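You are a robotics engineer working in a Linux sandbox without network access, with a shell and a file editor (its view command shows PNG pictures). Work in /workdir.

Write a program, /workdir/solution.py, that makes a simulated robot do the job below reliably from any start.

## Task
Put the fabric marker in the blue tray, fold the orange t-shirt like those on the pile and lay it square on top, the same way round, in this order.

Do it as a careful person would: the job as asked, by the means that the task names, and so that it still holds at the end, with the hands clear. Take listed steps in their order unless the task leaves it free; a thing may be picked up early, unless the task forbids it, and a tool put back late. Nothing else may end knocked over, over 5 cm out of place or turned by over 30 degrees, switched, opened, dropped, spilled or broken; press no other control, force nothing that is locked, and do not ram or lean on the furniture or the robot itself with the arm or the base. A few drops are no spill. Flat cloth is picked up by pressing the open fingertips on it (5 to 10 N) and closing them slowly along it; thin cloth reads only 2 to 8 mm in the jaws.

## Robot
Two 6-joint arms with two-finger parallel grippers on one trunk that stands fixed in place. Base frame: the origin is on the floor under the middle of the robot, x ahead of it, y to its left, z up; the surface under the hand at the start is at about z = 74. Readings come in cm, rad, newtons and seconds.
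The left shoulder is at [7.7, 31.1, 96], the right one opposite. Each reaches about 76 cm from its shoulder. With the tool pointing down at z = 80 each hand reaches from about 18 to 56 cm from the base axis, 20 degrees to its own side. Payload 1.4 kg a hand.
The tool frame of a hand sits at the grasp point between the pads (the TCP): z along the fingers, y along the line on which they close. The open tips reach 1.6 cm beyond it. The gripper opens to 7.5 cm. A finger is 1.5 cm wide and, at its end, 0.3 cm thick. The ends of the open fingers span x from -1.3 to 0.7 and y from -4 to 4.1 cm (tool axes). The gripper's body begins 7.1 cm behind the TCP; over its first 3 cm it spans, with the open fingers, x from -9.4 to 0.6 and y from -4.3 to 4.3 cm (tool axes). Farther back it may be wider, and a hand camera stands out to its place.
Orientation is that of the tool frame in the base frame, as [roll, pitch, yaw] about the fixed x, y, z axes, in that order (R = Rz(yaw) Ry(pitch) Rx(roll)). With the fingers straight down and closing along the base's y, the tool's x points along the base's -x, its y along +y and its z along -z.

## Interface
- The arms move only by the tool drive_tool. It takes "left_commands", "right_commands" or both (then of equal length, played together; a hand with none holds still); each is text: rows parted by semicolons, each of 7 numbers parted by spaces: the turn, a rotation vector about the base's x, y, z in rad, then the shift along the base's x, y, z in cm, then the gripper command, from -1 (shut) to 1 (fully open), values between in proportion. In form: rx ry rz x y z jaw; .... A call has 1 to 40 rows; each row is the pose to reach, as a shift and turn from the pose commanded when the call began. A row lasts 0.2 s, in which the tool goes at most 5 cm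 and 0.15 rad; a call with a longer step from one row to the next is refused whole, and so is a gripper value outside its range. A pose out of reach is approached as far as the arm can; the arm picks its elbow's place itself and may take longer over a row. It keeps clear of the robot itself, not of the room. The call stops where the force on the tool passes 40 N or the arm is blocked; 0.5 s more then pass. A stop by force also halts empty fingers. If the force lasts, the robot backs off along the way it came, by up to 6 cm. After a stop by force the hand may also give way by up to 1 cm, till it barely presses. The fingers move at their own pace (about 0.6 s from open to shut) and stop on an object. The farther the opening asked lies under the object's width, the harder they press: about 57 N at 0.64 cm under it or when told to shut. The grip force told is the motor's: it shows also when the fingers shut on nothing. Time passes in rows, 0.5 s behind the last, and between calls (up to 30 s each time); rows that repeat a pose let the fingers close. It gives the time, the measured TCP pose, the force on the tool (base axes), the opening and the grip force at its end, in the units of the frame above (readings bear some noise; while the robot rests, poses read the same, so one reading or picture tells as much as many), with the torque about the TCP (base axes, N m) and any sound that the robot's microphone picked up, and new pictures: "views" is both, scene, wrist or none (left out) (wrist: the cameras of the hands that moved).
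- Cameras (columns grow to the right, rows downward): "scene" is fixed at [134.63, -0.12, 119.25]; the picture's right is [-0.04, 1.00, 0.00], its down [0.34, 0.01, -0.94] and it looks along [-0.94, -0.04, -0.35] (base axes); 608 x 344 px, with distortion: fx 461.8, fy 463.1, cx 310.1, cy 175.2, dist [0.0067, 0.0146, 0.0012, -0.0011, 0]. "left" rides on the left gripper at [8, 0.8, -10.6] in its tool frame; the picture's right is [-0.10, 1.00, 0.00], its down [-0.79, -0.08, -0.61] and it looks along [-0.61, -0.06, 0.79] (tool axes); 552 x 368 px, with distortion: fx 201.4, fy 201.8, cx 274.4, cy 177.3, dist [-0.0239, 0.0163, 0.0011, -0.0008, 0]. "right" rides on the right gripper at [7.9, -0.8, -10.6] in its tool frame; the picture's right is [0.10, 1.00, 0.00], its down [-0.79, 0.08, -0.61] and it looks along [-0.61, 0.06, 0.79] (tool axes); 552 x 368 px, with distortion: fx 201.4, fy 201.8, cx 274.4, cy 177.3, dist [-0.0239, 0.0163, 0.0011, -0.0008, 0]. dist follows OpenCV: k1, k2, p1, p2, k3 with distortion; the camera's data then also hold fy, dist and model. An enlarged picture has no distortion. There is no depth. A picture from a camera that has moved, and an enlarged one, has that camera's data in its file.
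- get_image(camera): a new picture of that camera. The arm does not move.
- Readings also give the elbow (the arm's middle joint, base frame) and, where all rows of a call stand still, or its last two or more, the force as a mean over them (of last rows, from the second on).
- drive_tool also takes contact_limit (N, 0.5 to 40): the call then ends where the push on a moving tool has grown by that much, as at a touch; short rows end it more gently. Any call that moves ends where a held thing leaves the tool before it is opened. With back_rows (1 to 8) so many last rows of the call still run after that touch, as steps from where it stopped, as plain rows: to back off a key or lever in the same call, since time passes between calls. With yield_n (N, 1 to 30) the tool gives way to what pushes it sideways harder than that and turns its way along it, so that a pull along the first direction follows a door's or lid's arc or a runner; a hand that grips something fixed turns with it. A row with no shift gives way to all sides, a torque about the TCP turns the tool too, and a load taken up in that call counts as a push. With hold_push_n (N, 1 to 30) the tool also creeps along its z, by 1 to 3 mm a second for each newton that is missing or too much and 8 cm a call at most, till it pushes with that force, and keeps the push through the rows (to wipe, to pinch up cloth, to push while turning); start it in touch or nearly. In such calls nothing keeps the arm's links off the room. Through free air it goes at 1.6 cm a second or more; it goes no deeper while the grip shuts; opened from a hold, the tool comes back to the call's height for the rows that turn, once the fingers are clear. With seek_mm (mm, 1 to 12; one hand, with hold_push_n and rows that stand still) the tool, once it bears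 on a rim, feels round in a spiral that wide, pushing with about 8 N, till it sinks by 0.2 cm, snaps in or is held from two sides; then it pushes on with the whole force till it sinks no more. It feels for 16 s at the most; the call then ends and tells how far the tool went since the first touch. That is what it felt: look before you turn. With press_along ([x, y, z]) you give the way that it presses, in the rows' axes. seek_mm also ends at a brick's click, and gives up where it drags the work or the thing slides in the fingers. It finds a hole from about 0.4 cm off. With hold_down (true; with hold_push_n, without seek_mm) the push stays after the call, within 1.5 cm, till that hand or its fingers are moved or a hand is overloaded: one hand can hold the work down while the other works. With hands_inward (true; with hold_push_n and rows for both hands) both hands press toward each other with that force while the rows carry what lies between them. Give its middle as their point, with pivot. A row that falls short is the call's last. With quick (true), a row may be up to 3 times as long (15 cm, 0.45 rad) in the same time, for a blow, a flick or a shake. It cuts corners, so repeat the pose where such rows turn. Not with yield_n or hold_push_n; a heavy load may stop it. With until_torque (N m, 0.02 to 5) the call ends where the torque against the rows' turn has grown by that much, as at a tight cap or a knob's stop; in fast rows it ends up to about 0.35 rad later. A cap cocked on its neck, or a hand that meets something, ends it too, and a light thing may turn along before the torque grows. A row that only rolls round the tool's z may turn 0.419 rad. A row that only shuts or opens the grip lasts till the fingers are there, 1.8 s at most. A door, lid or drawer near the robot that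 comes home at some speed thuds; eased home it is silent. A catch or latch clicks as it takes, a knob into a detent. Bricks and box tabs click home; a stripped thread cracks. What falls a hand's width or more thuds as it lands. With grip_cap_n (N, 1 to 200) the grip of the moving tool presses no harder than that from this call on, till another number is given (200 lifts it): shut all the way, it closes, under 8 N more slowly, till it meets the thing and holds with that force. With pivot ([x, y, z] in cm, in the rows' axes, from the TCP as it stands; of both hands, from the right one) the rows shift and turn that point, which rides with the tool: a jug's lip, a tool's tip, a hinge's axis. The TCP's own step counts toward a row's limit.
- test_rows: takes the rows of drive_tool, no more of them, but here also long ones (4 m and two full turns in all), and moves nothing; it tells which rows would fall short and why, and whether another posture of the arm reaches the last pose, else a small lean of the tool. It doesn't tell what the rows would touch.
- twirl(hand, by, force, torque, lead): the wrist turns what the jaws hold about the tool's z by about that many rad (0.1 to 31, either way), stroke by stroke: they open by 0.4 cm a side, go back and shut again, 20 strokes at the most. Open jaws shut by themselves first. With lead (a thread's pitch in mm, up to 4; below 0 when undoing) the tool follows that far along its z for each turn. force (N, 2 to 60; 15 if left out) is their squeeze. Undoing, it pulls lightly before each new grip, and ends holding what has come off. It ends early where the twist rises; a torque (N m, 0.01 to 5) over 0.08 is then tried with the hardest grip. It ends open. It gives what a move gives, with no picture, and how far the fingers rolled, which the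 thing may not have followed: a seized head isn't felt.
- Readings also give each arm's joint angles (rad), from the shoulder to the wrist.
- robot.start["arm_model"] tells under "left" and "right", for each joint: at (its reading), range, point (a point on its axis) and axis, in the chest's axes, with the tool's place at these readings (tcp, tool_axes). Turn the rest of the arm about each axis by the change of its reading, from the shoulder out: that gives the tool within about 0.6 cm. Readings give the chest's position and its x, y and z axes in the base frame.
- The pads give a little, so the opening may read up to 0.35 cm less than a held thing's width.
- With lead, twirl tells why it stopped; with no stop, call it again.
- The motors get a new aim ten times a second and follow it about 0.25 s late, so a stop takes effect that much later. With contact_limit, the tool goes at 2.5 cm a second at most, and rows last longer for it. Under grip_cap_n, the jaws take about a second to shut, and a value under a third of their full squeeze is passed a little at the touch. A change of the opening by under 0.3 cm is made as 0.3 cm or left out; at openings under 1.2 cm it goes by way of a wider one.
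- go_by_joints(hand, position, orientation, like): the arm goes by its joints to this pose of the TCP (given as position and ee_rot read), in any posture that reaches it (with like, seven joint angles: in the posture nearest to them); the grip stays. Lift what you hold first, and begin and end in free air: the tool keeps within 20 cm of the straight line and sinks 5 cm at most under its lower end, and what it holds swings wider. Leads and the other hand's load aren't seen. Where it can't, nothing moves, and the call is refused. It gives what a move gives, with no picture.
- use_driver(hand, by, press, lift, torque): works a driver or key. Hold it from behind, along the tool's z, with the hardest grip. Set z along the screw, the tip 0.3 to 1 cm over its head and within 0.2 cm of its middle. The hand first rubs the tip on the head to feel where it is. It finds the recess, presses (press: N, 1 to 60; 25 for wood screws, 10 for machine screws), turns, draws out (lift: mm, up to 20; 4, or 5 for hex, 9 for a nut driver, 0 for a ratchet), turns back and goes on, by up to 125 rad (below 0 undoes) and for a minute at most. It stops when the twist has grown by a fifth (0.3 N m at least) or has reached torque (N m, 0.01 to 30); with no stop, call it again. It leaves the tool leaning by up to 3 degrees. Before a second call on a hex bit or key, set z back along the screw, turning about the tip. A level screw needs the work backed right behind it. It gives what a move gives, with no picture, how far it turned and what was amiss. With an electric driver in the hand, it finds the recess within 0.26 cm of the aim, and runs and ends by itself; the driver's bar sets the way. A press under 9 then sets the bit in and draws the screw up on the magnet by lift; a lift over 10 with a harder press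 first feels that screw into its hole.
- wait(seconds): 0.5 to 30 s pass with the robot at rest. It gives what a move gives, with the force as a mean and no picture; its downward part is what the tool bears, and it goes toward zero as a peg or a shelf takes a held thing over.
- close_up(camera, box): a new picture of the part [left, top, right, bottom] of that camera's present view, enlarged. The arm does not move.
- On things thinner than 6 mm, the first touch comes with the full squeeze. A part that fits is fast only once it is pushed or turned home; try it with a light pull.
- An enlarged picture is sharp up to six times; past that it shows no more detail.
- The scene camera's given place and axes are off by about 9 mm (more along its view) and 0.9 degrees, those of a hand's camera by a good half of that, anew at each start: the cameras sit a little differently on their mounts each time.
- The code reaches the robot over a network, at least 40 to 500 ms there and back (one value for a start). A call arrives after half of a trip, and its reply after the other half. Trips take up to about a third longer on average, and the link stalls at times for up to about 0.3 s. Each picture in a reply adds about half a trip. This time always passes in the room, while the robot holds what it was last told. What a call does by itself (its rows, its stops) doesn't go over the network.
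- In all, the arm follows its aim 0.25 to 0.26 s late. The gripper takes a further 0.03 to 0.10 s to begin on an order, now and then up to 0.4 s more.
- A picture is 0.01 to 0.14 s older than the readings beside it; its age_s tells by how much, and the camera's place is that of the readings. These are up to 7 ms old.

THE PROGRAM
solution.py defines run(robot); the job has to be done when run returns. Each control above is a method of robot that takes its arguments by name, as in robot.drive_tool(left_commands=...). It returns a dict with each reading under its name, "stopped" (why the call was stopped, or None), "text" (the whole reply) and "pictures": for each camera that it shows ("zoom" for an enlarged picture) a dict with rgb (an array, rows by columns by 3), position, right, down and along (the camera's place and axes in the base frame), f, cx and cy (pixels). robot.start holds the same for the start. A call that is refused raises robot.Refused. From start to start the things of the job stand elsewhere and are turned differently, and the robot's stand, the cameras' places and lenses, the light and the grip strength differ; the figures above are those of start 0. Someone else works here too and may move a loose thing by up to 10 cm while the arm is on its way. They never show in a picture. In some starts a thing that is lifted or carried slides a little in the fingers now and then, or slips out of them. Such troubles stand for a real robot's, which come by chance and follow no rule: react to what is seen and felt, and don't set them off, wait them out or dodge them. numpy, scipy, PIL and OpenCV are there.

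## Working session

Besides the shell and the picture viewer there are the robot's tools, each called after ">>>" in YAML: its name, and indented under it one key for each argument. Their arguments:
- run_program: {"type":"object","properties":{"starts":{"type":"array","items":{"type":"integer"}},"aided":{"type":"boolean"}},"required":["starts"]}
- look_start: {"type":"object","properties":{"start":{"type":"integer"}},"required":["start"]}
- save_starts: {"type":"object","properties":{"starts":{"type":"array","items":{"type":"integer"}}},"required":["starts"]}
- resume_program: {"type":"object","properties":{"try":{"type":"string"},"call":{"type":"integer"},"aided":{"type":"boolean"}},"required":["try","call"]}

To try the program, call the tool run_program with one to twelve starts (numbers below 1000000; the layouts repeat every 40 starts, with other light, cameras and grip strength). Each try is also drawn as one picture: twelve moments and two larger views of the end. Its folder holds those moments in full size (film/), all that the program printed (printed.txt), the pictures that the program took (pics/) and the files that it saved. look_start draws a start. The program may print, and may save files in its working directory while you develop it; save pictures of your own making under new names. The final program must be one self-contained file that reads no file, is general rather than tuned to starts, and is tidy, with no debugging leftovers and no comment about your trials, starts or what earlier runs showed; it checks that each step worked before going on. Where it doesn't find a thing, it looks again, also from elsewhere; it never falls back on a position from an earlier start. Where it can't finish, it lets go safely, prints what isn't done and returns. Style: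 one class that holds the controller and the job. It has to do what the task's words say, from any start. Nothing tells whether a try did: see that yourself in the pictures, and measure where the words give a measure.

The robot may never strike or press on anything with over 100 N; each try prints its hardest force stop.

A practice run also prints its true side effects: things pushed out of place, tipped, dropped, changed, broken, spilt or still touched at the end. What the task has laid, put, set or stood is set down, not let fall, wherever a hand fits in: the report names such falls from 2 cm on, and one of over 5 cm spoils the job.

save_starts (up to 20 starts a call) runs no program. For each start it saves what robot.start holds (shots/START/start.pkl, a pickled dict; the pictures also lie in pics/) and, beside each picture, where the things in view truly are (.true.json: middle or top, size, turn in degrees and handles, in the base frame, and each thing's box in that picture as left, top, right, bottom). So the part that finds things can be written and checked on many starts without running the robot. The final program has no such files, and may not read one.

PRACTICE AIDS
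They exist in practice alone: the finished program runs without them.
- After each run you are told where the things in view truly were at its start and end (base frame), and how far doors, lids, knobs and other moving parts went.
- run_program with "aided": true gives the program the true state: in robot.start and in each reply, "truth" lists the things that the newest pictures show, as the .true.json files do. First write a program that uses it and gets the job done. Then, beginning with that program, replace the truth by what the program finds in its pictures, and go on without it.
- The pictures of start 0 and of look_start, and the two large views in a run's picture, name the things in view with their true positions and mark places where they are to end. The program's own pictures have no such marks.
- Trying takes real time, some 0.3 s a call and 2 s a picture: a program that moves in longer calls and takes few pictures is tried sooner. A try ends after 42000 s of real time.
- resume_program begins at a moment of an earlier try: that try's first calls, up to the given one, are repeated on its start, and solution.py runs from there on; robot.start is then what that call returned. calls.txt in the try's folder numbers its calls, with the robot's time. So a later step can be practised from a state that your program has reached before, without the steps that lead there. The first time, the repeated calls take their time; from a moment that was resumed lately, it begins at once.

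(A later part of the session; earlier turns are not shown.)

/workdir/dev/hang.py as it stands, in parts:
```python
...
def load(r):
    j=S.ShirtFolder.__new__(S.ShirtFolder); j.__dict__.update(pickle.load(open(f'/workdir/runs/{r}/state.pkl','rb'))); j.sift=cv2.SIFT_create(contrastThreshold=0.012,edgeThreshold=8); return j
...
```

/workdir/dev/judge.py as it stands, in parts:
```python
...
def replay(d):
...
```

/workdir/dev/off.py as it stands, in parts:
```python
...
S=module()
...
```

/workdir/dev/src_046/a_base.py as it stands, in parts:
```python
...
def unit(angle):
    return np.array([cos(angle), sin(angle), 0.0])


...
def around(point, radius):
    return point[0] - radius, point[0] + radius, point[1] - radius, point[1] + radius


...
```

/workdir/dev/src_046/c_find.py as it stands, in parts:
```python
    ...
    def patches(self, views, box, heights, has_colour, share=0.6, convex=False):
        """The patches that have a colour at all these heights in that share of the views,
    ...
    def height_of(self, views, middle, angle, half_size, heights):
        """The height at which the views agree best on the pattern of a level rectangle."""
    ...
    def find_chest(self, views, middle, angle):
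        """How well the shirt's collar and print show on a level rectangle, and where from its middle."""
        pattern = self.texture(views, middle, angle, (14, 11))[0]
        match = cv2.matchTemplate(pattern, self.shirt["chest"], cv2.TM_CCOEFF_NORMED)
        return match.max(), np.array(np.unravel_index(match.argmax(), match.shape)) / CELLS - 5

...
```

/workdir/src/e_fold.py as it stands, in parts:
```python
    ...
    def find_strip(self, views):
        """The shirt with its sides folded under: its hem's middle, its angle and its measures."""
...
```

View /workdir/runs/047_start137/film.png

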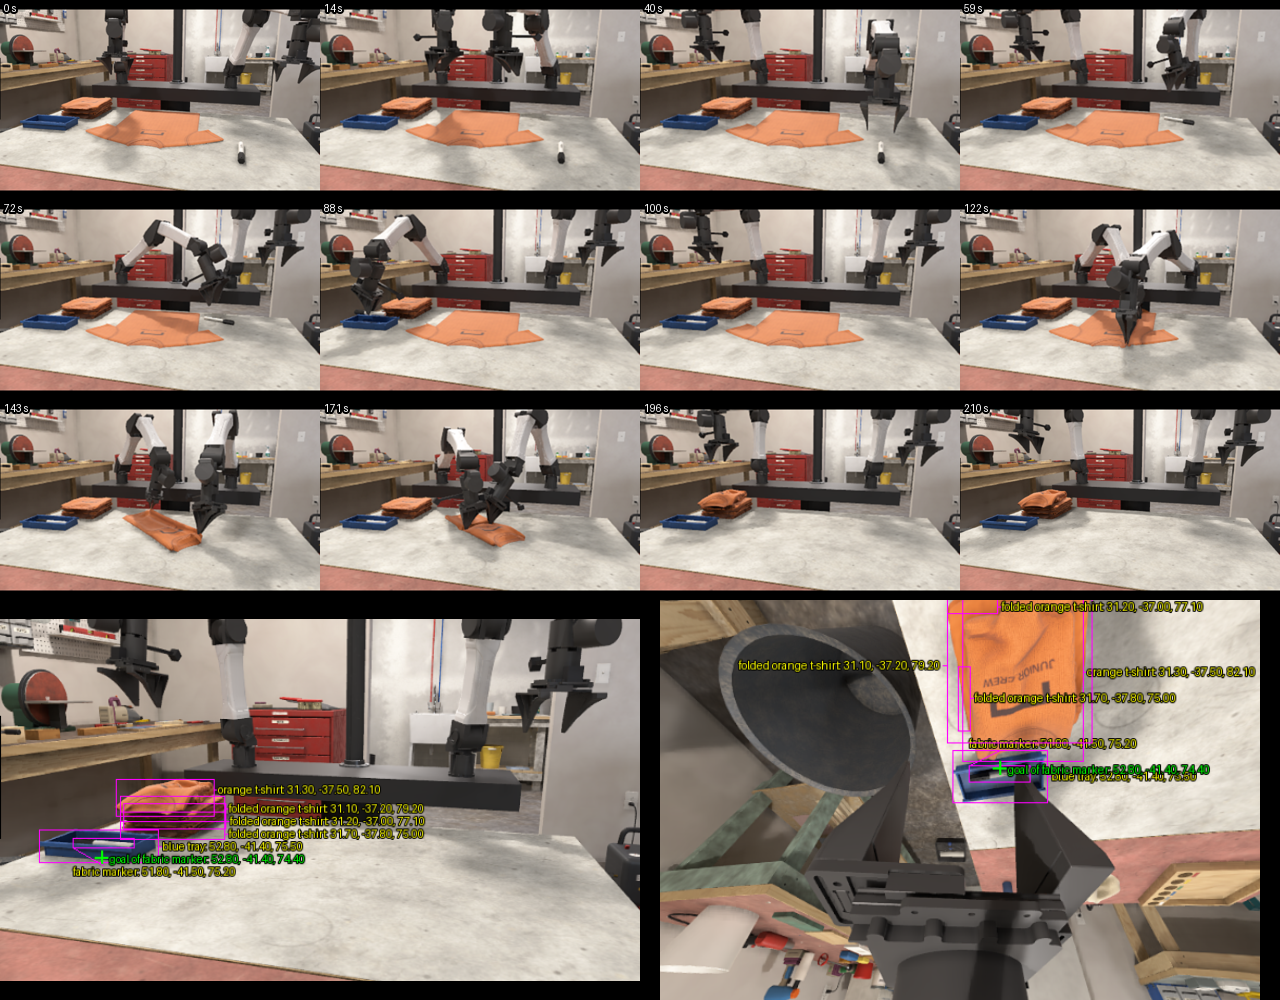

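```bash
cd /workdir; ls runs | awk -F_start '{a[$1]=a[$1]" "$2} END{for(k in a) print k":"a[k]}' | sort | tail -18; ls dev; cat dev/pbtab.py dev/st.py dev/d_log.py; python3 - <<'EOF'
import cv2,glob,numpy as np
ims=[]
for s in (137,122):
    f=sorted(glob.glob(f'/workdir/runs/047_start{s}/pics/*.png'))[-3:]
    r=[cv2.imread(x) for x in f]; r=[cv2.resize(i,(int(i.shape[1]*400/i.shape[0]),400)) for i in r]; ims.append(np.hstack(r))
w=max(i.shape[1] for i in ims); cv2.imwrite('/workdir/pics/a.png',np.vstack([np.pad(i,((0,0),(0,w-i.shape[1]),(0,0))) for i in ims]))
EOF
```

```text
021: 0 1 2 3 34 35 37 4 5 6 7 8
022: 10 11 12 13 14 15 16 17 18 19 20 9
026: 1000 1007 1016 14 16 21 22 23 26 27 28 29
027: 80 81 82 83 84 85 86 87 88 89 90 91
029: 100 101 102 103 92 93 94 95 96 97 98 99
032: 98
033: 98
034: 98
035: 101 104 105 106 107 108 109 110 111 112 113 114
037: 106 108 111 113 89 93 95 98
039: 200 201 202 203 204 205 206 207 208 209 210 211
040: 203 210 95
041: 203 95
042: 203 210
043: 203 95
044: 203 95
046: 212 213 214 215 216 217 218 219 220 221 222 243
047: 122 123 124 127 134 135 137 145 146 151 155 157
arms.npy
ba.py
ba2.py
ba3.py
body.npy
build.sh
c1.py
cast.py
cor.py
d_log.py
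d_series.py
d_survey.py
d_sway.py
d_tuck.py
dry.py
e1.py
e10.py
e2.py
e3.py
e4.py
e5.py
e6.py
e7.py
e8.py
e9.py
ed.py
errs.pkl
errs.py
errs15.pkl
fake.py
fin.py
final_027.py
final_035.py
final_047.py
fit.py
h1.py
hang.py
hem.py
judge.py
k.py
keys.py
kin2.py
lean.py
lib.py
links.py
m1.py
m10.py
m11.py
m12.py
m13.py
m2.py
m3.py
m4.py
m5.py
m6.py
m7.py
m8.py
m9.py
mk.py
mkpb.py
off.py
p7.py
pbtab.py
pfit.py
pfit2.py
pfit3.py
piles.pkl
probe.py
pw.py
reg.py
remap.py
resurvey.py
sag.pkl
sag.py
sag2.py
sag3.py
sag4.py
sag5.py
sag_old.pkl
series.py
sheet.py
side.py
sol_039.py
src_026
src_046
st.py
strips.py
t1.py
t_find.py
tab.py
tips.py
tipview.py
top.py
tops.py
trk.py
tv.py
var.py
"""pbtab.py prefix...: outline metrics of dev runs with their parameters, and main effects"""
from hang import *
from off import show
import glob,os
def one(d):
    c='/tmp/p_'+os.path.basename(d)+'.pkl'
    if os.path.exists(c): return pickle.load(open(c,'rb'))
    r=os.path.basename(d); j=load(r); k=j.keep; var=eval(open(d+'/out.txt').readline().split(' ',2)[-1]) or {}
    if 'final' not in k: return r,var,None,None
    p=j.pile; t=S.unit(p['angle']); n=S.unit(p['angle']+np.pi/2); sc=9; F=k['final']
    pts=j.patches(F[:2],S.around(p['middle'],20),[p['middle'][2]+1.2],S.is_orange,0.85)[0]; u=(pts-p['middle'])@t; v=(pts-p['middle'])@n
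    e=lambda a,b:(v[(u>a)&(u<b)].min(),v[(u>a)&(u<b)].max())
    T=[x for x in k['truth final'] if x['name']=='orange t-shirt'][0]; P=max([x for x in k['truth final'] if x['name']=='folded orange t-shirt'],key=lambda t:t['centre'][2]); a=np.radians(P['yaw']+180)
    c4=(np.array(T['own_corners'])-P['centre'])@S.unit(a); s=k['strip']; w=[np.ptp(s['v'][abs(s['u']-x)<.5]) for x in (2,21,37)]
    TS=[x for x in k['truth strip'] if x['name']=='orange t-shirt'][0]; cs=(np.array(TS['own_corners'])-s['hem'])@S.unit(s['angle']+np.pi/2)
    m=dict(wh=w[0],wm=w[1],wc=w[2],sL=cs[0],sR=-cs[1],u0=u.min(),u1=u.max(),farR=-e(0,14)[0],farL=e(0,14)[1],farW=np.ptp(e(0,14)),hemL=c4[0],hemR=-c4[1],top=T['top_z']-80)
    b=plane(j,F[0],p['middle']+S.UP*1.6+t*.5,t,n,(-16,16),(-14,14),sc); cv2.rectangle(b,(int((14-9.45)*sc),int((16-11.45)*sc)),(int((14+9.45)*sc),int((16+11.45)*sc)),(0,255,0),1)
    cv2.putText(b,r,(4,16),0,.5,(255,255,0),1); pickle.dump((r,var,m,b),open(c,'wb')); return r,var,m,b
if __name__=='__main__':
    R=[one(d) for d in sorted(sum((glob.glob(f'/workdir/runs/{a}*') for a in sys.argv[1:] if a[0]!='-'),[]))]
    last=[a for a in sys.argv[1:] if a[0]!='-'][-1]; R=[x for x in R if x[2] or print(x[0],'no final',x[1])]
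    print(' '*9,' '.join(a.rjust(5) for a in R[0][2]),'|',' '.join(a[:5].rjust(5) for a in R[-1][1]))
    for r,var,m,b in R:
        if r.startswith(last): print(r[:3],r[9:].ljust(5),' '.join('%5.1f'%x for x in m.values()),'|',' '.join('%5s'%x for x in var.values()))
    G=[x for x in R if '-'+x[0][9:] not in sys.argv]
    Y=np.array([list(x[2].values()) for x in G]); print('mean'.ljust(9),' '.join('%5.1f'%x for x in Y.mean(0))); print('sd'.ljust(9),' '.join('%5.1f'%x for x in Y.std(0)))
    for f in R[-1][1]:
        X=np.array([x[1].get(f,np.nan) for x in G],float); ok=~np.isnan(X); hi=X>np.nanmean(X)
        if f not in('SHIFT','START') and np.ptp(X[ok])>0: print(f[:9].ljust(9),' '.join('%+5.1f'%x for x in Y[hi&ok].mean(0)-Y[~hi&ok].mean(0)))
    show([x[3] for x in R if x[0].startswith(last)],6)
"""st.py run-prefix : the strips from above"""
from hang import *
import glob,os
from off import show
ims=[]
for d in sorted(sum((glob.glob(f'/workdir/runs/{a}*') for a in sys.argv[1:]),[]),key=lambda s:int(s.split('start')[-1])):
    r=os.path.basename(d)
    if not os.path.exists(d+'/state.pkl'): continue
    j=load(r)
    if 'strip' not in j.keep: continue
    s=j.keep['strip']; L=j.keep['looks']; V=j.keep.get('stripviews') or (L[-4:-2] if 'final' in j.keep else L[-2:])
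    g=j.grid((-3,48,-14,14),0.3,8.)@S.turn(S.UP*s['angle']).T+s['hem']
    im=np.clip(j.blend(V,g)[0]*140,0,255).astype(np.uint8).copy(); cv2.putText(im,r[9:],(4,16),0,.5,(255,255,0),1); ims.append(im)
show(ims,6)


# ================= development wrapper =================
import pickle,time,traceback
np.set_printoptions(precision=2,suppress=True,linewidth=220)
class Dev(ShirtFolder):
    def say(s,*a): print(*a,file=s.out)
    def move(s,step,push,**paths):
        import sys
        f=sys._getframe(1); names=[]
        while f and len(names)<2:
            if f.f_code.co_name not in('must_move','move','carry') or 0: names.append(f.f_code.co_name+':%d'%f.f_lineno)
            f=f.f_back
        ok=super().move(step,push,**paths); r=s.last
        o='%s t=%.1f real=%.0f'%(names[0],r['t'],time.time()-s.t0)
        for h in paths:
            p,R=s.true_pose(h); g=s.goal[h]
            o+=' | %s %s d%s a%.0f w%.2f Fz%.0f'%(h[0],p.round(1),(p-g[0]).round(1),np.degrees(np.linalg.norm(turn_vector(R@g[1].T))),s.opening(h),r[h+'_force'][2])
        if not ok: o+=' STOP '+str(r['stopped'])[:40]+'..'+str(r['stopped'])[-260:]+str([k[:5]+str(v) for k,v in r.items() if 'reach' in k])
        for k in r:
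            if 'sound' in k: o+=' [%s: %s]'%(k,r[k])
        s.say(' '.join(o.split())); return ok
    def carry(s,poses):
        try: super().carry(poses)
        finally:
            s.n+=1
            if s.n in SHOTS:
                c=(s.goal['left'][0]+s.goal['right'][0])/2
                s.keep.setdefault('shots',{})[s.n]=s.scene_view(around(c,SHOTS[s.n]),(TABLE,c[2]+4))
    def note(s,name,x):
        s.say('  >',name,x if not isinstance(x,dict) else {k:(np.round(v,2).tolist()) for k,v in x.items() if np.size(v)<5}); return x
    def search(s,name,find,views=None): return s.note(name,super().search(name,find,views))
    def plan_hold(s,*a):
        h=super().plan_hold(*a); s.say('  > hold',a[0],h and np.round(h,2)); return h
    def look_at_strip(s):
        st=super().look_at_strip(); s.keep['strip']=st; s.keep['stripviews']=s.keep['looks'][-2:]; s.truth('strip')
        s.say('  > edges',[(u,round(float(st['v'][abs(st['u']-u)<.5].min()),1),round(float(st['v'][abs(st['u']-u)<.5].max()),1)) for u in (2,10,21,30,38) if (abs(st['u']-u)<.5).any()]); return st
    def look_at_pile(s):
        v=super().look_at_pile(); s.keep['final']=v; s.truth('final'); return v
    def truth(s,name):
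        if 'truth' in s.robot.start:
            s.keep['truth '+name]=s.robot.get_image(camera='scene')['truth']
    def sight(s,v):
        r=super().sight(v); s.say('  > sight',v['camera'],r and '%.1f'%v['surprise']); return r
    def look(s,h):
        v=super().look(h); s.keep.setdefault('looks',[]).append(v); return v
    def scene_view(s,*a):
        v=super().scene_view(*a); s.keep.setdefault('zooms',[]).append(v); return v
    def survey(s):
        v=super().survey(); s.keep['survey']=v; return v
SHOTS={3:24,6:14,7:17}
def run(robot):
    j=Dev(robot); j.out=open('out.txt','w',buffering=1); j.t0=time.time(); j.n=0; j.keep={}
    k=which(robot); j.__dict__.update(VAR.get(k,{})); j.say('layout',k,VAR.get(k))
    try: (WORK(j) if 'WORK' in globals() else j.run())
    except Exception: j.say(traceback.format_exc()[-900:])
    j.out.close()
    pickle.dump({a:b for a,b in j.__dict__.items() if a not in('robot','sift','out','last','map_views')},open('state.pkl','wb'))
```

View /workdir/pics/a.png

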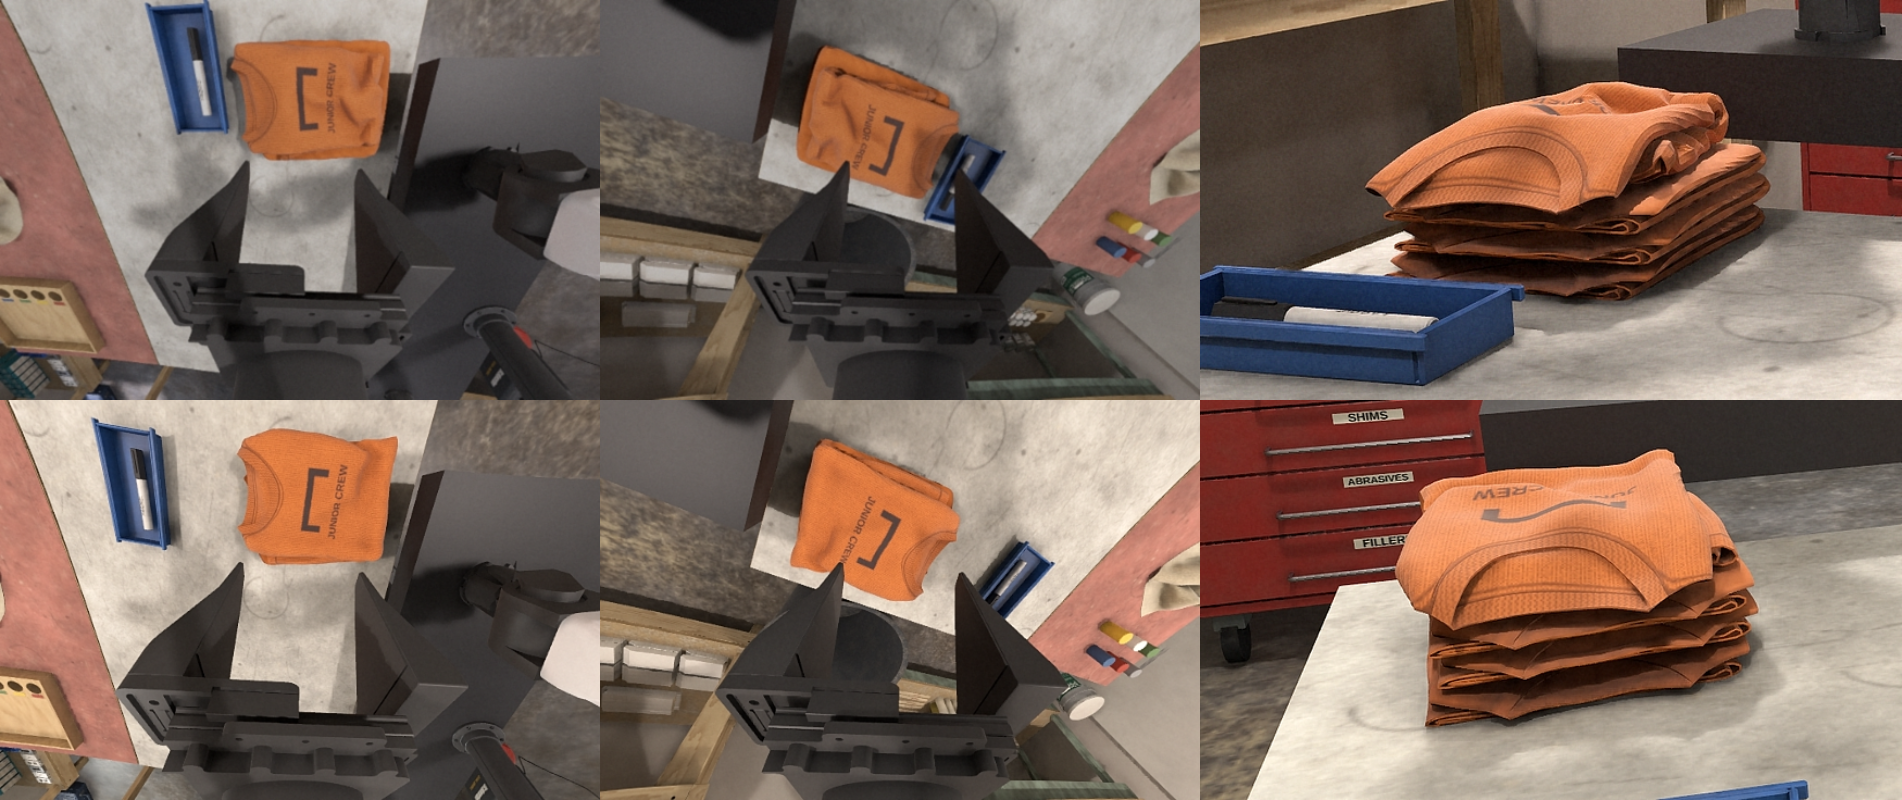

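```bash
cd /workdir/dev; export OMP_NUM_THREADS=1 OPENBLAS_NUM_THREADS=1; cat hang.py | head -30; cat > skew.py <<'EOF'
"""skew.py prefix...: strip widths and the laid layers' offsets, for dev and final runs"""
from judge import *
import hang
def get(d):
    if os.path.exists(d+'/state.pkl'):
        j=hang.load(os.path.basename(d)); k=j.keep
        return j,k['strip'],k['stripviews'] if 'stripviews' in k else k['looks'][-4:-2],k['final']
    j,V=replay(d); i=max(i for i in range(3,len(V)-1) if [v['camera'] for v in V[i-3:i+2]]==['right','left','right','scene','right'])
    last=max(i for i in range(2,len(V)) if [v['camera'] for v in V[i-2:i+1]]==['right','right','scene'])
    return j,j.find_strip(V[i-2:i+1]),V[i-2:i],V[last-2:last+1]
def chest(j,views,mid,ang):
    r=[(j.find_chest(views,mid,ang+a),a) for a in np.arange(-.2,.21,.02)]; (l,o),a=max(r,key=lambda x:x[0][0]); return l,o,a
def one(d):
    c='/tmp/s_'+os.path.basename(d)+'.pkl'
    if os.path.exists(c): return pickle.load(open(c,'rb'))
    try: j,s,SV,F=get(d)
    except Exception as e: return os.path.basename(d),None
    p=j.pile; t=S.unit(p['angle']); n=S.unit(p['angle']+np.pi/2)
    E=lambda x:np.array([s['v'][abs(s['u']-x)<.5].min(),s['v'][abs(s['u']-x)<.5].max()])
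    hs=j.height_of(SV,s['hem']+S.unit(s['angle'])*(s['length']-11),s['angle'],(7,5),74+np.arange(0,4,.25))[0]
    l,so,sa=chest(j,SV,np.r_[(s['hem']+S.unit(s['angle'])*(s['length']-11))[:2],hs],s['angle'])
    top=j.height_of(F,p['middle'],p['angle'],(8,7),p['middle'][2]+np.arange(-1,6,.25))[0]
    l,o,a=chest(j,F[:2],np.r_[p['middle'][:2],top],p['angle'])
    pts=j.patches(F[:2],S.around(p['middle'],20),[p['middle'][2]+1.2],S.is_orange,0.85)[0]; u=(pts-p['middle'])@t; v=(pts-p['middle'])@n
    e=lambda a,b:np.array([v[(u>a)&(u<b)].min(),v[(u>a)&(u<b)].max()])
    m=dict(py=p['middle'][1],pa=np.degrees(p['angle']),pw=p['width'],w3=np.ptp(E(3)),w21=np.ptp(E(21)),w35=np.ptp(E(35)),c3=E(3).mean(),c21=E(21).mean(),c35=E(35).mean(),sOff=so[1],sAng=sa*57,hs=hs-74,off=o[1],offu=o[0],ang=a*57,nR=e(-12,-5)[0],nL=e(-12,-5)[1],fR=e(2,14)[0],fL=e(2,14)[1],u0=u.min(),u1=u.max(),top=top-p['middle'][2])
    m['lowL']=m['fL']-(o[1]-so[1]+E(35)[1]+5*(a-sa))
    pickle.dump((os.path.basename(d),m),open(c,'wb')); return os.path.basename(d),m
def table(prefixes):
    from multiprocessing import Pool
    cv2.setNumThreads(1)
    return [r for r in Pool(2).map(one,sorted(sum([glob.glob('/workdir/runs/'+a+'*') for a in prefixes],[])),1) if r[1]]
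if __name__=='__main__':
    R=table(sys.argv[1:]); print(' '*11,' '.join(a.rjust(5) for a in R[0][1]))
    for r,m in R: print(r[:3],r[9:].ljust(4),'%2d'%(int(r[9:])%40),' '.join('%5.1f'%x for x in m.values()))
    for a in sys.argv[1:]:
        Y=np.array([list(m.values()) for r,m in R if r.startswith(a)]); print((a+' mean').ljust(11),' '.join('%5.1f'%x for x in Y.mean(0))); print('sd'.ljust(11),' '.join('%5.1f'%x for x in Y.std(0)))
EOF
time python3 skew.py 035 039 046 047
```

```text
"""hang.py run... : hanging shirt rectified, and final top view with the pile's outline"""
import sys,pickle,cv2,numpy as np,re; sys.path.insert(0,'/workdir/dev')
from off import S
def load(r):
    j=S.ShirtFolder.__new__(S.ShirtFolder); j.__dict__.update(pickle.load(open(f'/workdir/runs/{r}/state.pkl','rb'))); j.sift=cv2.SIFT_create(contrastThreshold=0.012,edgeThreshold=8); return j
def plane(j,v,o,a,b,ra,rb,sc):
    A,B=np.meshgrid(np.arange(*ra,1/sc),np.arange(*rb,1/sc),indexing='ij'); return j.sample(v,o+A[...,None]*a+B[...,None]*b)[0].astype(np.uint8)
if __name__=='__main__':
  rows=[]
  for r in sys.argv[1:]:
    j=load(r); p=j.pile; t=S.unit(p['angle']); n=S.unit(p['angle']+np.pi/2); sc=11; Z=j.keep['zooms']
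    im=plane(j,Z[-3],p['middle']+t*(p['length']/2+.9+j.P['start']),-S.UP,n,(-28,4),(-16,16),sc)
    for y in(-9.45,0,9.45): cv2.line(im,(int((16+y)*sc),0),(int((16+y)*sc),400),(0,255,0),1)
    cv2.line(im,(0,28*sc),(400,28*sc),(0,255,0),1)
    ims=[im]
    for v in j.keep['final']:
        im=plane(j,v,p['middle']+S.UP*1.2+t*.5,t,n,(-16,16),(-16,16),sc); cv2.rectangle(im,(int((16-9.45)*sc),int((16-11.45)*sc)),(int((16+9.45)*sc),int((16+11.45)*sc)),(0,255,0),1); ims.append(im)
    im=np.hstack(ims); cv2.putText(im,r,(4,16),0,.5,(255,255,0),1); rows.append(im)
  cv2.imwrite('/workdir/pics/a.png',np.vstack(rows)[...,::-1])
               py    pa    pw    w3   w21   w35    c3   c21   c35  sOff  sAng    hs   off  offu   ang    nR    nL    fR    fL    u0    u1   top  lowL
035 101  21 -33.7  -0.6  17.8  16.3  16.8  16.5   0.4  -0.1   0.1   0.2  -0.0   1.8   0.0   0.8  -0.0  -9.1   8.2  -9.9   9.4 -11.0  12.6   2.2   1.2
035 104  24 -30.4  -5.8  18.3  17.3  17.3  16.6   0.3  -0.0   0.0   0.2  -0.0   1.5   0.2   1.5  -0.0  -9.9   8.5  -9.6   8.9 -11.1  12.1   3.2   0.6
035 105  25 -37.9  -0.9  18.0  16.8  17.4  16.6   0.3  -0.2   0.1   0.2  -0.0   1.8   0.8   1.2   1.1  -8.9   8.2  -9.2   9.6 -11.1  12.1   3.5   0.6
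035 106  26 -37.7   0.6  18.0  17.8  17.5  16.8   0.7  -0.0   0.2   0.5  -1.1   1.5   0.5   0.5  -1.1  -9.2   8.6  -9.8  11.2 -11.5  11.5   2.8   2.6
035 107  27 -34.1  -7.2  18.6  17.0  17.4  17.0   0.8  -0.0   0.1   0.2  -1.1   1.5   0.2   1.0   1.1  -9.0   8.7  -9.9  10.0 -11.2  12.3   3.5   1.2
035 108  28 -28.7  -3.1  18.1  17.7  16.6  16.3   0.6   0.0   0.0   0.2  -5.7   1.8   0.5   1.0  -0.0  -9.1   8.2  -9.7  10.0 -11.3  11.8   3.2   1.1
035 109  29 -34.1   2.8  18.1  16.8  17.0  16.3   0.4  -0.1   0.2   0.8  -1.1   2.2   1.0   1.0   3.4  -8.6   8.3  -8.7   9.4 -11.7  11.4   3.8   0.4
035 110  30 -36.2   4.2  18.1  16.6  16.5  15.8   0.3  -0.1   0.2   0.8   1.1   1.5   0.8   1.2   1.1  -8.9   8.2  -9.3  10.1 -11.1  12.0   2.8   2.0
035 111  31 -37.4   1.1  17.9  18.2  17.7  16.4   0.6   0.0   0.2   0.5  -1.1   2.2   0.8   1.0  -3.4  -9.9   8.7 -12.2   9.6 -10.8  12.4   3.2   1.2
035 112  32 -28.5   0.0  18.2  18.0  16.6  16.3   0.3  -0.1   0.3   0.5  -0.0   1.2   0.2   1.0  -3.4  -8.8   8.2  -9.0   9.8 -11.2  12.2   3.0   1.9
035 113  33 -30.2   4.2  18.1  17.7  17.3  16.3   0.2   0.0   0.2   1.0   1.1   1.8   0.5   1.2   2.3  -9.5   8.7  -9.3  10.5 -11.2  11.7   3.5   2.6
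035 114  34 -34.9   1.4  17.8  18.7  17.3  16.6   0.6   0.2   0.3   1.0  -4.6   1.8   0.8   0.8   1.1 -10.1   8.2 -10.1  10.3 -11.5  11.9   3.0   1.4
039 200   0 -32.5   2.4  18.5  17.9  17.9  17.6   0.3  -0.0   0.0   0.2   3.4   1.2  -0.5   3.0  -0.0  -9.4   8.5  -9.1  10.1 -10.8  12.6   2.5   2.4
039 201   1 -35.8  -0.9  18.0  17.2  16.3  14.9   1.2  -0.1   0.2   1.0  -1.1   1.8   1.2   2.0   1.1  -9.1   8.4 -10.5  10.2 -10.8  12.8   3.5   2.1
039 202   2 -37.4   6.3  18.0  15.6  16.1  15.8  -0.0   0.0   0.0   0.2  -3.4   2.0  -0.2   2.2  -5.7  -8.5   8.2 -11.0   8.6 -11.1  12.8   4.0   1.4
039 203   3 -32.4   0.3  18.2  16.8  18.8  19.8   0.7  -0.1   0.1   1.5   5.7   1.2   2.8   0.0  11.4 -10.2   9.3 -10.3  12.5 -10.8  11.0   4.0   0.7
039 204   4 -36.5   0.3  18.0  18.0  17.5  16.8   0.9  -0.0   0.1   0.8   1.1   1.2   0.8   2.0  -2.3  -9.0   8.5  -9.8   9.7 -11.0  12.5   3.2   1.5
039 205   5 -31.8  -3.6  18.5  16.8  16.8  15.8   0.3  -0.1   0.2   1.2  -0.0   1.5   1.2   2.8   1.1  -8.4   9.0  -8.4  10.5 -10.7  12.9   3.8   2.4
039 206   6 -35.3   5.1  18.1  17.3  16.8  16.5  -0.1  -0.2   0.3   0.2  -2.3   1.8   0.5   1.0  -1.1  -8.3   8.3  -8.6   9.9 -11.3  11.6   3.2   1.0
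039 207   7 -37.5  -1.7  18.0  18.6  16.8  16.8   0.8   0.1   0.1   0.5   2.3   1.5  -1.2   1.5  -2.3  -9.7   8.6 -11.9  10.6 -11.2  13.2   3.5   4.3
039 208   8 -33.2   3.7  18.2  17.5  16.6  15.9   0.7  -0.1   0.2   0.5  -1.1   1.8   0.5   1.5   2.3  -9.2   8.4 -10.5   9.5 -11.1  11.9   2.8   1.0
039 209   9 -33.3   4.5  18.4  17.7  17.3  16.6   0.1  -0.1   0.1   0.2  -0.0   1.5   1.2   2.2   4.6  -9.9   9.0 -10.6  10.5 -11.2  12.9   3.2   0.7
039 210  10 -34.6  -5.2  18.3  16.3  17.2  16.3   0.7  -0.0   0.3   1.0   1.1   1.2   0.8   1.2  -0.0  -8.7   8.7  -9.2   9.2 -11.2  11.8   3.8   1.1
039 211  11 -32.9  -3.8  18.4  16.6  17.4  16.8   0.3  -0.1  -0.1   0.5   2.3   1.5   0.5   1.2   2.3  -9.2   8.4  -9.4   9.9 -11.1  12.6   3.0   1.6
046 212  12 -30.2   1.5  18.0  17.0  17.4  16.1   0.4   0.0  -0.3   0.5   1.1   1.8  -0.2   1.5  -1.1  -9.1   8.2 -10.0   9.6 -10.8  12.1   3.0   2.7
046 213  13 -32.1   1.8  18.2  16.7  17.2  16.3   0.4  -0.1   0.1   0.5   1.1   2.2   0.0   1.8  -4.6  -8.6   8.2  -9.7   8.8 -10.8  12.1   3.5   1.6
046 214  14 -37.2   4.1  18.0  17.1  16.8  16.5   0.4   0.0   0.0   0.8   1.1   1.8  -0.2   1.8  -2.3  -8.9   8.1  -9.5  10.5 -11.2  12.6   3.8   3.5
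046 215  15 -31.5   7.0  18.3  17.7  17.7  17.4   0.6  -0.2  -0.1   0.8  -1.1   1.5   0.2   1.5  -3.4  -9.7   8.5 -10.2   9.0 -10.9  12.3   3.2   1.1
046 216  16 -35.4   5.7  18.1  18.0  17.5  16.8   0.4  -0.0   0.1   0.2  -2.3   1.8  -0.8   1.5  -4.6  -9.2   8.3 -10.1   9.3 -11.1  12.2   3.8   2.0
046 217  17 -37.8   2.2  18.1  17.5  17.2  16.5   0.7  -0.1  -0.1   1.0  -0.0   1.5   0.2   1.0  -1.1  -9.2   8.5  -9.1  10.8 -11.0  11.3   2.8   3.5
046 218  18 -35.9   5.5  18.1  17.0  16.6  16.8   0.7  -0.2   0.2   0.8  -0.0   1.2  -0.2   2.0  -2.3  -8.8   8.1  -9.3   8.7 -10.9  12.3   3.8   1.3
046 219  19 -33.0  -5.5  18.5  18.9  17.5  17.3  -0.3  -0.0  -0.1   0.8   1.1   1.8   0.8   2.0   2.3  -9.2   8.7  -9.5   9.3 -10.9  12.0   3.0   0.6
046 220  20 -33.4  -4.8  18.4  17.2  17.2  16.1   0.0  -0.0   0.0   0.5  -1.1   1.8   0.8   1.8  -0.0  -8.9   8.9  -8.9   9.6 -11.1  12.2   3.8   1.2
046 221  21 -34.4  -1.8  18.1  16.8  17.7  16.6   0.4  -0.1   0.1   0.5   2.3   1.5   0.8   2.2   6.8  -9.2   8.6  -9.2   9.8 -10.6  12.6   3.2   0.8
046 222  22 -30.6   3.3  17.9  17.9  18.0  16.6   0.4  -0.0   0.2   0.8  -0.0   1.5   0.0   1.2  -0.0  -9.5   8.1  -9.2   9.5 -11.0  12.1   2.5   1.7
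046 243   3 -32.4  -1.1  18.4  17.3  18.9  18.8   0.2  -0.1   0.1   0.5  -1.1   1.8   0.0   1.8  -2.3  -9.9   9.1 -10.6   9.7 -10.8  11.9   2.8   0.8
047 122   2 -37.4   6.9  18.0  16.4  17.2  16.8   0.6  -0.2   0.0   0.2  -0.0   1.5  -1.2   1.0  -9.1  -8.8   8.2 -10.6   8.5 -11.2  12.0   3.2   2.4
047 123   3 -32.3   0.0  18.5  17.5  18.6  18.8   0.6  -0.1   0.3   0.5   3.4   1.2  -0.2   2.0  -1.1  -9.8   8.8 -10.8  10.5 -10.8  12.8   3.0   2.0
047 124   4 -36.8   0.9  18.0  17.3  17.3  16.8   0.5  -0.1   0.1   0.2  -2.3   1.8   0.2   1.0   2.3  -9.2   8.1  -9.0  10.2 -10.7  11.9   3.5   1.3
047 127   7 -37.0  -0.9  18.3  19.1  18.6  16.6   1.3  -0.2   0.3   0.8  -0.0   1.5   1.2   1.2   3.4  -9.8   9.2 -10.0  10.6 -10.8  12.3   4.0   1.2
047 134  14 -36.9   3.7  17.9  15.7  16.7  16.5   0.3  -0.1  -0.0   0.8  -0.0   2.0  -0.5   1.8  -2.3  -8.5   8.2 -10.6   9.1 -11.0  12.1   3.5   2.3
047 135  15 -31.6   6.6  18.5  17.9  16.8  16.1   0.4  -0.0   0.2   0.8   5.7   1.5  -1.0   1.8  -2.3  -9.5   8.3 -10.2   9.5 -10.9  12.3   3.2   3.7
047 137  17 -37.7   2.7  18.0  16.4  15.1  15.6   0.1  -0.1   0.5  -0.2  -1.1   2.5  -1.0   1.8   2.3  -8.0   8.1  -8.7   8.5 -11.3  12.0   3.8   0.7
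047 145  25 -38.1  -1.5  18.2  16.1  16.8  16.1   0.4  -0.2   0.3   1.0   2.3   1.2   0.5   1.5  -1.1  -8.5   8.1  -9.4   9.8 -10.9  12.4   3.2   2.2
047 146  26 -37.5   1.5  17.8  18.0  16.8  16.3   0.3  -0.2   0.1   0.2   4.6   1.2  -0.8   2.0  -1.1  -9.0   8.2  -9.5   8.8 -10.8  11.9   3.2   2.1
047 151  31 -37.6   1.1  17.8  17.0  17.6  16.3   0.0  -0.1   0.1   1.2  -1.1   1.8   0.8   1.5  -2.3  -9.1   8.6  -9.9  10.2 -11.0  12.9   4.0   2.6
047 155  35 -35.9   0.3  18.0  16.8  17.2  16.6   0.6  -0.3   0.4   0.8  -1.1   1.5   0.5   1.2  -2.3  -8.7   8.0  -8.8   9.2 -11.0  12.0   2.8   0.9
047 157  37 -36.3  10.2  18.1  18.0  18.0  16.8   1.0  -0.1  -0.0   0.8  -1.1   2.0   0.0   1.2  -0.0  -9.5   8.2  -9.5   9.7 -10.9  11.7   4.0   2.0
035 mean    -33.7  -0.3  18.1  17.4  17.1  16.5   0.5  -0.0   0.2   0.5  -1.0   1.7   0.5   1.0   0.2  -9.2   8.4  -9.7   9.9 -11.2  12.0   3.1   1.4
sd            3.3   3.4   0.2   0.7   0.4   0.3   0.2   0.1   0.1   0.3   2.0   0.3   0.3   0.3   2.0   0.5   0.2   0.8   0.6   0.2   0.3   0.4   0.7
039 mean    -34.4   0.6  18.2  17.2  17.1  16.6   0.5  -0.1   0.1   0.7   0.7   1.5   0.6   1.7   0.9  -9.1   8.6  -9.9  10.1 -11.0  12.4   3.4   1.7
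sd            1.9   3.6   0.2   0.8   0.7   1.2   0.4   0.1   0.1   0.4   2.4   0.2   1.0   0.8   4.1   0.6   0.3   1.0   0.9   0.2   0.6   0.5   1.0
046 mean    -33.7   1.5  18.2  17.4  17.5  16.8   0.4  -0.1   0.0   0.6   0.1   1.7   0.1   1.7  -1.0  -9.2   8.4  -9.6   9.5 -10.9  12.2   3.2   1.7
sd            2.4   3.9   0.2   0.6   0.6   0.7   0.3   0.1   0.1   0.2   1.3   0.2   0.5   0.3   3.0   0.4   0.3   0.5   0.6   0.2   0.3   0.4   1.0
047 mean    -36.3   2.6  18.1  17.2  17.2  16.6   0.5  -0.1   0.2   0.6   0.8   1.6  -0.1   1.5  -1.1  -9.0   8.3  -9.7   9.6 -10.9  12.2   3.5   1.9
sd            2.0   3.4   0.2   0.9   0.9   0.7   0.3   0.1   0.2   0.4   2.5   0.4   0.8   0.3   3.1   0.5   0.3   0.7   0.7   0.2   0.3   0.4   0.8
real	3m14.387s
user	5m13.261s
sys	0m44.482s
```

```bash
cd /workdir/dev; export OMP_NUM_THREADS=1 OPENBLAS_NUM_THREADS=1; cat > reg2.py <<'EOF'
from skew import *
R=[r for r in table(sys.argv[1:]) if r[0] not in('039_start203',)]
def col(k): return np.array([m[k] for r,m in R])
G=np.array([[r.startswith(a) for a in sys.argv[1:]] for r,m in R],float)
names=['py','pa','c3','w3','w21','sOff','sAng']
X=np.c_[G,np.array([col(k)-col(k).mean() for k in names]).T]
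for y,Y in [(k,col(k)) for k in ('off','ang','lowL','fL','fR','top','u1')]+[('fW',col('fL')-col('fR')),('off-sOff',col('off')-col('sOff'))]:
    b=np.linalg.lstsq(X,Y,rcond=None)[0]; res=Y-X@b; s=np.sqrt(res@res/(len(Y)-len(b))); se=s*np.sqrt(np.diag(np.linalg.inv(X.T@X))); n=G.shape[1]
    print(y.ljust(8),'sd %.2f'%s,b[:n].round(1),' '.join('%s %+.2f(%.1f)'%(k,v,v/e) for k,v,e in zip(names,b[n:],se[n:])))
EOF
python3 reg2.py 035 039 046 047; for s in 214 217 219 220; do echo $s; head -1 ../runs/046_start$s/out.txt; grep -E "fold_onto|pinch|press|let_go" ../runs/046_start$s/out.txt | tail -10 | cut -c1-190; done
```

```text
off      sd 0.49 [0.4 0.5 0.  0. ] py -0.01(-0.4) pa -0.05(-2.4) c3 -0.20(-0.8) w3 -0.01(-0.1) w21 +0.22(1.7) sOff +0.98(4.1) sAng -0.10(-2.7)
ang      sd 2.90 [-0.1 -0.1 -1.1 -0.7] py +0.05(0.3) pa -0.23(-1.9) c3 -0.35(-0.2) w3 +0.54(0.9) w21 -0.08(-0.1) sOff +0.42(0.3) sAng +0.06(0.3)
lowL     sd 0.78 [1.7 1.7 1.8 1.7] py -0.03(-0.5) pa +0.05(1.7) c3 +0.39(0.9) w3 +0.20(1.2) w21 -0.36(-1.7) sOff +0.84(2.2) sAng +0.18(3.1)
fL       sd 0.55 [9.9 9.9 9.5 9.5] py -0.04(-1.2) pa -0.02(-0.8) c3 +0.06(0.2) w3 +0.25(2.1) w21 +0.22(1.5) sOff +0.61(2.3) sAng +0.01(0.2)
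fR       sd 0.82 [ -9.8 -10.   -9.6  -9.6] py +0.05(0.9) pa -0.03(-1.0) c3 -0.45(-1.0) w3 -0.09(-0.5) w21 -0.27(-1.2) sOff +0.43(1.1) sAng -0.01(-0.1)
top      sd 0.43 [3.1 3.3 3.3 3.5] py -0.03(-1.0) pa -0.01(-0.3) c3 +0.02(0.1) w3 -0.00(-0.0) w21 -0.11(-1.0) sOff +0.21(1.0) sAng -0.05(-1.6)
u1       sd 0.41 [12.  12.5 12.2 12.2] py -0.00(-0.0) pa -0.02(-1.0) c3 +0.00(0.0) w3 -0.02(-0.3) w21 +0.00(0.0) sOff +0.01(0.0) sAng +0.04(1.2)
fW       sd 0.92 [19.7 19.9 19.1 19.1] py -0.09(-1.5) pa +0.01(0.4) c3 +0.51(1.0) w3 +0.34(1.7) w21 +0.49(1.9) sOff +0.18(0.4) sAng +0.02(0.2)
off-sOff sd 0.49 [-0.1 -0.1 -0.6 -0.6] py -0.01(-0.4) pa -0.05(-2.4) c3 -0.20(-0.8) w3 -0.01(-0.1) w21 +0.22(1.7) sOff -0.02(-0.1) sAng -0.10(-2.7)
214
layout 214 {'LIFT': 7, 'LAY': 11, 'DROP': 4, 'TOE_IN': 0.35, 'STRIP_STRETCH': 1.1, 'SMOOTHING': 4.0, 'START': 2.9, 'SLOW1': 1.4, 'BEND': 1.6, 'CROSS': 0.7}
let_go:1191 t=151.1 real=1756 | l [53.1 23.3 84.2] d[-0.1 -0.1 -0.1] a1 w2.54 Fz-2 | r [22.9 -4.2 84.1] d[-0. -0.1 -0.2] a0 w2.54 Fz-1
fold_onto_pile:1304 t=169.3 real=1803 | l [38.2 7.8 82.8] d[-0.3 0.1 -0.1] a1 w4.93 Fz0 | r [48. -2.3 83.5] d[ 0.1 -0. 0.6] a0 w4.93 Fz1
pinch:1165 t=171.1 real=1816 | l [39.3 6.8 76.5] d[-0.5 0.5 -0.4] a2 w4.93 Fz-0 | r [46.8 -1. 77. ] d[ 0.2 -0.2 0.1] a1 w4.93 Fz0
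press:1159 t=181.5 real=2295 | l [39.8 6.4 74.7] d[0. 0.1 0.1] a1 w0.62 Fz14 | r [46.5 -1.3 74.6] d[-0.1 -0.5 0. ] a2 w0.81 Fz12
pinch:1172 t=183.2 real=2422 | l [39.7 6.4 75.4] d[-0.1 0.1 -0.1] a1 w0.62 Fz-0 | r [46.5 -1.1 75.2] d[-0.1 -0.3 -0.3] a1 w0.81 Fz-2
fold_onto_pile:1309 t=186.8 real=2600 | l [39.7 6.5 99.3] d[ 0.3 -0.2 0. ] a0 w0.62 Fz-1 | r [46.5 -1.1 99.3] d[-0.5 0.1 0.1] a16 w0.78 Fz-0
fold_onto_pile:1317 t=191.8 real=2786 | l [ 44.5 -30.2 102.6] d[-0.2 0. -0.4] a16 w0.50 Fz-1 | r [ 45.1 -40.6 102.4] d[-0.3 0.4 -0.7] a19 w0.78 Fz-0
fold_onto_pile:1324 t=197.0 real=2996 | l [ 28. -32.1 84.3] d[ 0.4 -0.1 0.2] a4 w0.50 Fz0 | r [ 28.4 -42.6 84.1] d[-0. 0.2 -0.1] a3 w0.78 Fz-0
fold_onto_pile:1327 t=199.6 real=3082 | l [ 23.1 -32.8 82.3] d[ 1.1 -0.4 0.5] a3 w0.50 Fz1 | r [ 23.6 -43.3 81.9] d[ 0.8 -0.1 0.1] a10 w0.78 Fz2
let_go:1191 t=202.0 real=3117 | l [ 23.2 -32.2 91.3] d[-0.2 0. 0.5] a5 w2.20 Fz-1 | r [ 24.3 -43.1 90.8] d[0.1 0.1 0. ] a9 w2.20 Fz0
217
layout 217 {'LIFT': 11, 'LAY': 11, 'DROP': 4, 'TOE_IN': 0.15, 'STRIP_STRETCH': 1.1, 'SMOOTHING': 4.0, 'START': 2.9, 'SLOW1': 1.4, 'BEND': 1.6, 'CROSS': 0.3}
let_go:1191 t=151.7 real=1690 | l [53.2 23.4 84.1] d[-0.1 -0.1 -0.2] a0 w2.53 Fz-1 | r [22.8 -4.2 84.2] d[ 0.1 0. -0.1] a0 w2.52 Fz-1
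fold_onto_pile:1304 t=169.2 real=1737 | l [38.7 7.8 82.8] d[-0.1 0.1 -0.1] a0 w4.96 Fz0 | r [48.5 -3. 82.7] d[-0.1 -0.1 -0.2] a0 w4.91 Fz-1
pinch:1165 t=171.0 real=1759 | l [40.2 6.1 77.1] d[ 0. -0.1 0.2] a0 w4.96 Fz0 | r [46.7 -1.7 76. ] d[-0.5 -0.3 -0.9] a1 w4.91 Fz0
press:1159 t=180.8 real=2120 | l [40. 6.2 74.6] d[-0.2 0. 0. ] a0 w0.71 Fz12 | r [47.3 -1.2 74.8] d[0.1 0.2 0.3] a1 w0.76 Fz9
pinch:1172 t=182.5 real=2204 | l [40.2 6.3 75.3] d[-0. 0.1 -0.2] a0 w0.70 Fz1 | r [47.5 -1. 76.1] d[0.3 0.3 0.6] a1 w0.76 Fz-1
fold_onto_pile:1309 t=186.2 real=2414 | l [40.1 6.6 99. ] d[ 0.3 0. -0.1] a1 w0.69 Fz-0 | r [47.5 -1.4 99.4] d[-0.1 0.4 0.3] a15 w0.74 Fz-1
fold_onto_pile:1317 t=191.2 real=2637 | l [ 43.2 -31.1 102. ] d[-0.2 -0.1 -1. ] a24 w0.69 Fz0 | r [ 43.6 -41.8 102.8] d[-0.3 0.6 -0.3] a16 w0.73 Fz-0
fold_onto_pile:1324 t=196.2 real=2871 | l [ 26.6 -32.2 84.4] d[ 0.2 -0.1 0.2] a5 w0.69 Fz0 | r [ 26.9 -43.2 84.1] d[ 0. 0.4 -0.1] a1 w0.73 Fz-0
fold_onto_pile:1327 t=198.7 real=3001 | l [ 21.3 -32.9 81.9] d[ 0.5 -0.4 -0. ] a2 w0.69 Fz1 | r [ 21.8 -43.9 82.1] d[ 0.6 -0.1 0.2] a7 w0.74 Fz1
let_go:1191 t=200.6 real=3056 | l [ 21.9 -32.4 90.2] d[-0.2 0. -0.7] a5 w2.18 Fz-1 | r [ 22.8 -43.7 91.1] d[0.2 0.1 0.2] a6 w2.24 Fz-1
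219
layout 219 {'LIFT': 7, 'LAY': 8, 'DROP': 3, 'TOE_IN': 0.15, 'STRIP_STRETCH': 0.3, 'SMOOTHING': 4.0, 'START': 2.9, 'SLOW1': 1.4, 'BEND': 1.35, 'CROSS': 0.7}
let_go:1191 t=145.8 real=1735 | l [52.8 23.5 84.1] d[ 0.1 -0.2 -0.2] a0 w2.52 Fz-2 | r [22.8 -3.6 84.2] d[ 0.1 0.1 -0.1] a0 w2.52 Fz-2
fold_onto_pile:1304 t=163.2 real=1783 | l [38. 8.3 82.7] d[-0.3 0.1 -0.2] a1 w5.09 Fz1 | r [48.5 -2.4 83.2] d[ 0.1 -0.1 0.3] a0 w5.21 Fz-1
pinch:1165 t=165.0 real=1788 | l [39.7 6.7 76.9] d[-0.1 -0. -0. ] a0 w5.09 Fz1 | r [46.7 -1. 76.8] d[-0.3 -0.2 -0.1] a0 w5.21 Fz-0
press:1159 t=174.6 real=2223 | l [39.6 6.9 74.3] d[-0.2 0.2 -0.2] a1 w0.55 Fz11 | r [47.1 -0.7 74.4] d[ 0.1 0.2 -0.1] a0 w0.70 Fz10
pinch:1172 t=176.2 real=2329 | l [39.7 6.8 75.4] d[ 0. 0. -0.1] a0 w0.55 Fz-1 | r [47.2 -0.6 75.8] d[0.2 0.3 0.3] a0 w0.67 Fz-0
fold_onto_pile:1309 t=179.6 real=2505 | l [39.7 6.8 98.8] d[ 0.1 -0. -0.2] a0 w0.55 Fz-2 | r [47.1 -0.9 98.8] d[ 0. 0.1 -0.3] a15 w0.67 Fz0
fold_onto_pile:1317 t=184.6 real=2691 | l [ 44.6 -28.4 101.8] d[-0.2 -0.1 -1. ] a26 w0.53 Fz0 | r [ 43.7 -38.6 102.5] d[-0.2 0.5 -0.3] a12 w0.65 Fz0
fold_onto_pile:1324 t=188.2 real=2851 | l [ 28.1 -27.6 84.6] d[ 0.3 -0.3 0.4] a1 w0.53 Fz-0 | r [ 26.8 -38. 84.1] d[ 0. 0. -0.] a0 w0.65 Fz-0
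fold_onto_pile:1327 t=190.9 real=2990 | l [ 23.2 -27.1 81.8] d[ 0.9 -0.3 0. ] a3 w0.53 Fz2 | r [ 21.8 -37.6 81.9] d[0.6 0. 0.1] a1 w0.65 Fz1
let_go:1191 t=192.7 real=3044 | l [ 23.5 -26.6 89.6] d[-0.1 0.3 -1.2] a1 w2.21 Fz-1 | r [ 22.7 -37.5 90.8] d[0.2 0.2 0. ] a0 w2.23 Fz-1
220
layout 220 {'LIFT': 7, 'LAY': 8, 'DROP': 3, 'TOE_IN': 0.35, 'STRIP_STRETCH': 0.3, 'SMOOTHING': 4.0, 'START': 2.9, 'SLOW1': 1.0, 'BEND': 1.6, 'CROSS': 0.3}
fold_onto_pile:1304 t=173.3 real=1698 | l [38.6 8.4 82.7] d[-0.2 0.3 -0.2] a1 w4.96 Fz1 | r [48.2 -2.3 81.6] d[-0.5 -0.3 -1.3] a1 w4.96 Fz1
pinch:1165 t=175.1 real=1702 | l [40.2 6.6 76.9] d[-0. -0.1 0. ] a0 w4.96 Fz1 | r [47.3 -0.5 77.2] d[0.1 0.1 0.3] a0 w4.96 Fz2
press:1159 t=179.5 real=1826 | l [40.2 6.6 74.7] d[0. 0. 0.] a0 w1.91 Fz1 | r [47.1 -0.6 74.7] d[0. 0. 0.] a0 w1.91 Fz1 STOP stopped in row 14 (left hand): the held ..stopped in row 14 (left
press:1159 t=181.1 real=1902 | l [39.8 7. 74.3] d[-0.4 0.3 -0.3] a1 w0.63 Fz11 | r [47. -0.7 74.3] d[-0.3 -0.1 -0.2] a1 w0.61 Fz10
pinch:1172 t=182.8 real=1999 | l [39.8 7.1 75.1] d[-0.4 0.4 -0.4] a1 w0.61 Fz-2 | r [47.1 -0.6 75.3] d[-0.2 -0.1 -0.2] a1 w0.53 Fz-0
fold_onto_pile:1309 t=186.5 real=2141 | l [39.8 7.2 98.2] d[-0.3 0.4 -0.4] a2 w0.61 Fz-2 | r [46.7 -0.7 98.1] d[-0.7 -0. -0.5] a14 w0.53 Fz-1
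fold_onto_pile:1317 t=191.8 real=2386 | l [ 43.4 -28.4 101.4] d[-1. 0.3 -0.9] a15 w0.53 Fz0 | r [ 42.9 -38.6 102. ] d[-0.6 0.5 -0.4] a10 w0.50 Fz-1
fold_onto_pile:1324 t=196.1 real=2645 | l [ 27.7 -27.5 83.5] d[-0.3 0.4 -0.5] a1 w0.53 Fz0 | r [ 26.7 -38.1 83.5] d[-0.3 0.2 -0.5] a1 w0.50 Fz1
fold_onto_pile:1327 t=198.7 real=2817 | l [ 22.9 -27.8 82. ] d[ 0.5 -0.4 0.2] a2 w0.53 Fz1 | r [ 22.4 -38.2 81.9] d[ 0.8 -0.3 0.1] a2 w0.50 Fz1
let_go:1191 t=201.2 real=2903 | l [ 23.6 -27.3 90.8] d[-0.2 0.2 -0. ] a2 w2.23 Fz-1 | r [ 23.1 -38. 90.8] d[ 0.2 -0. 0. ] a1 w2.21 Fz-0
```

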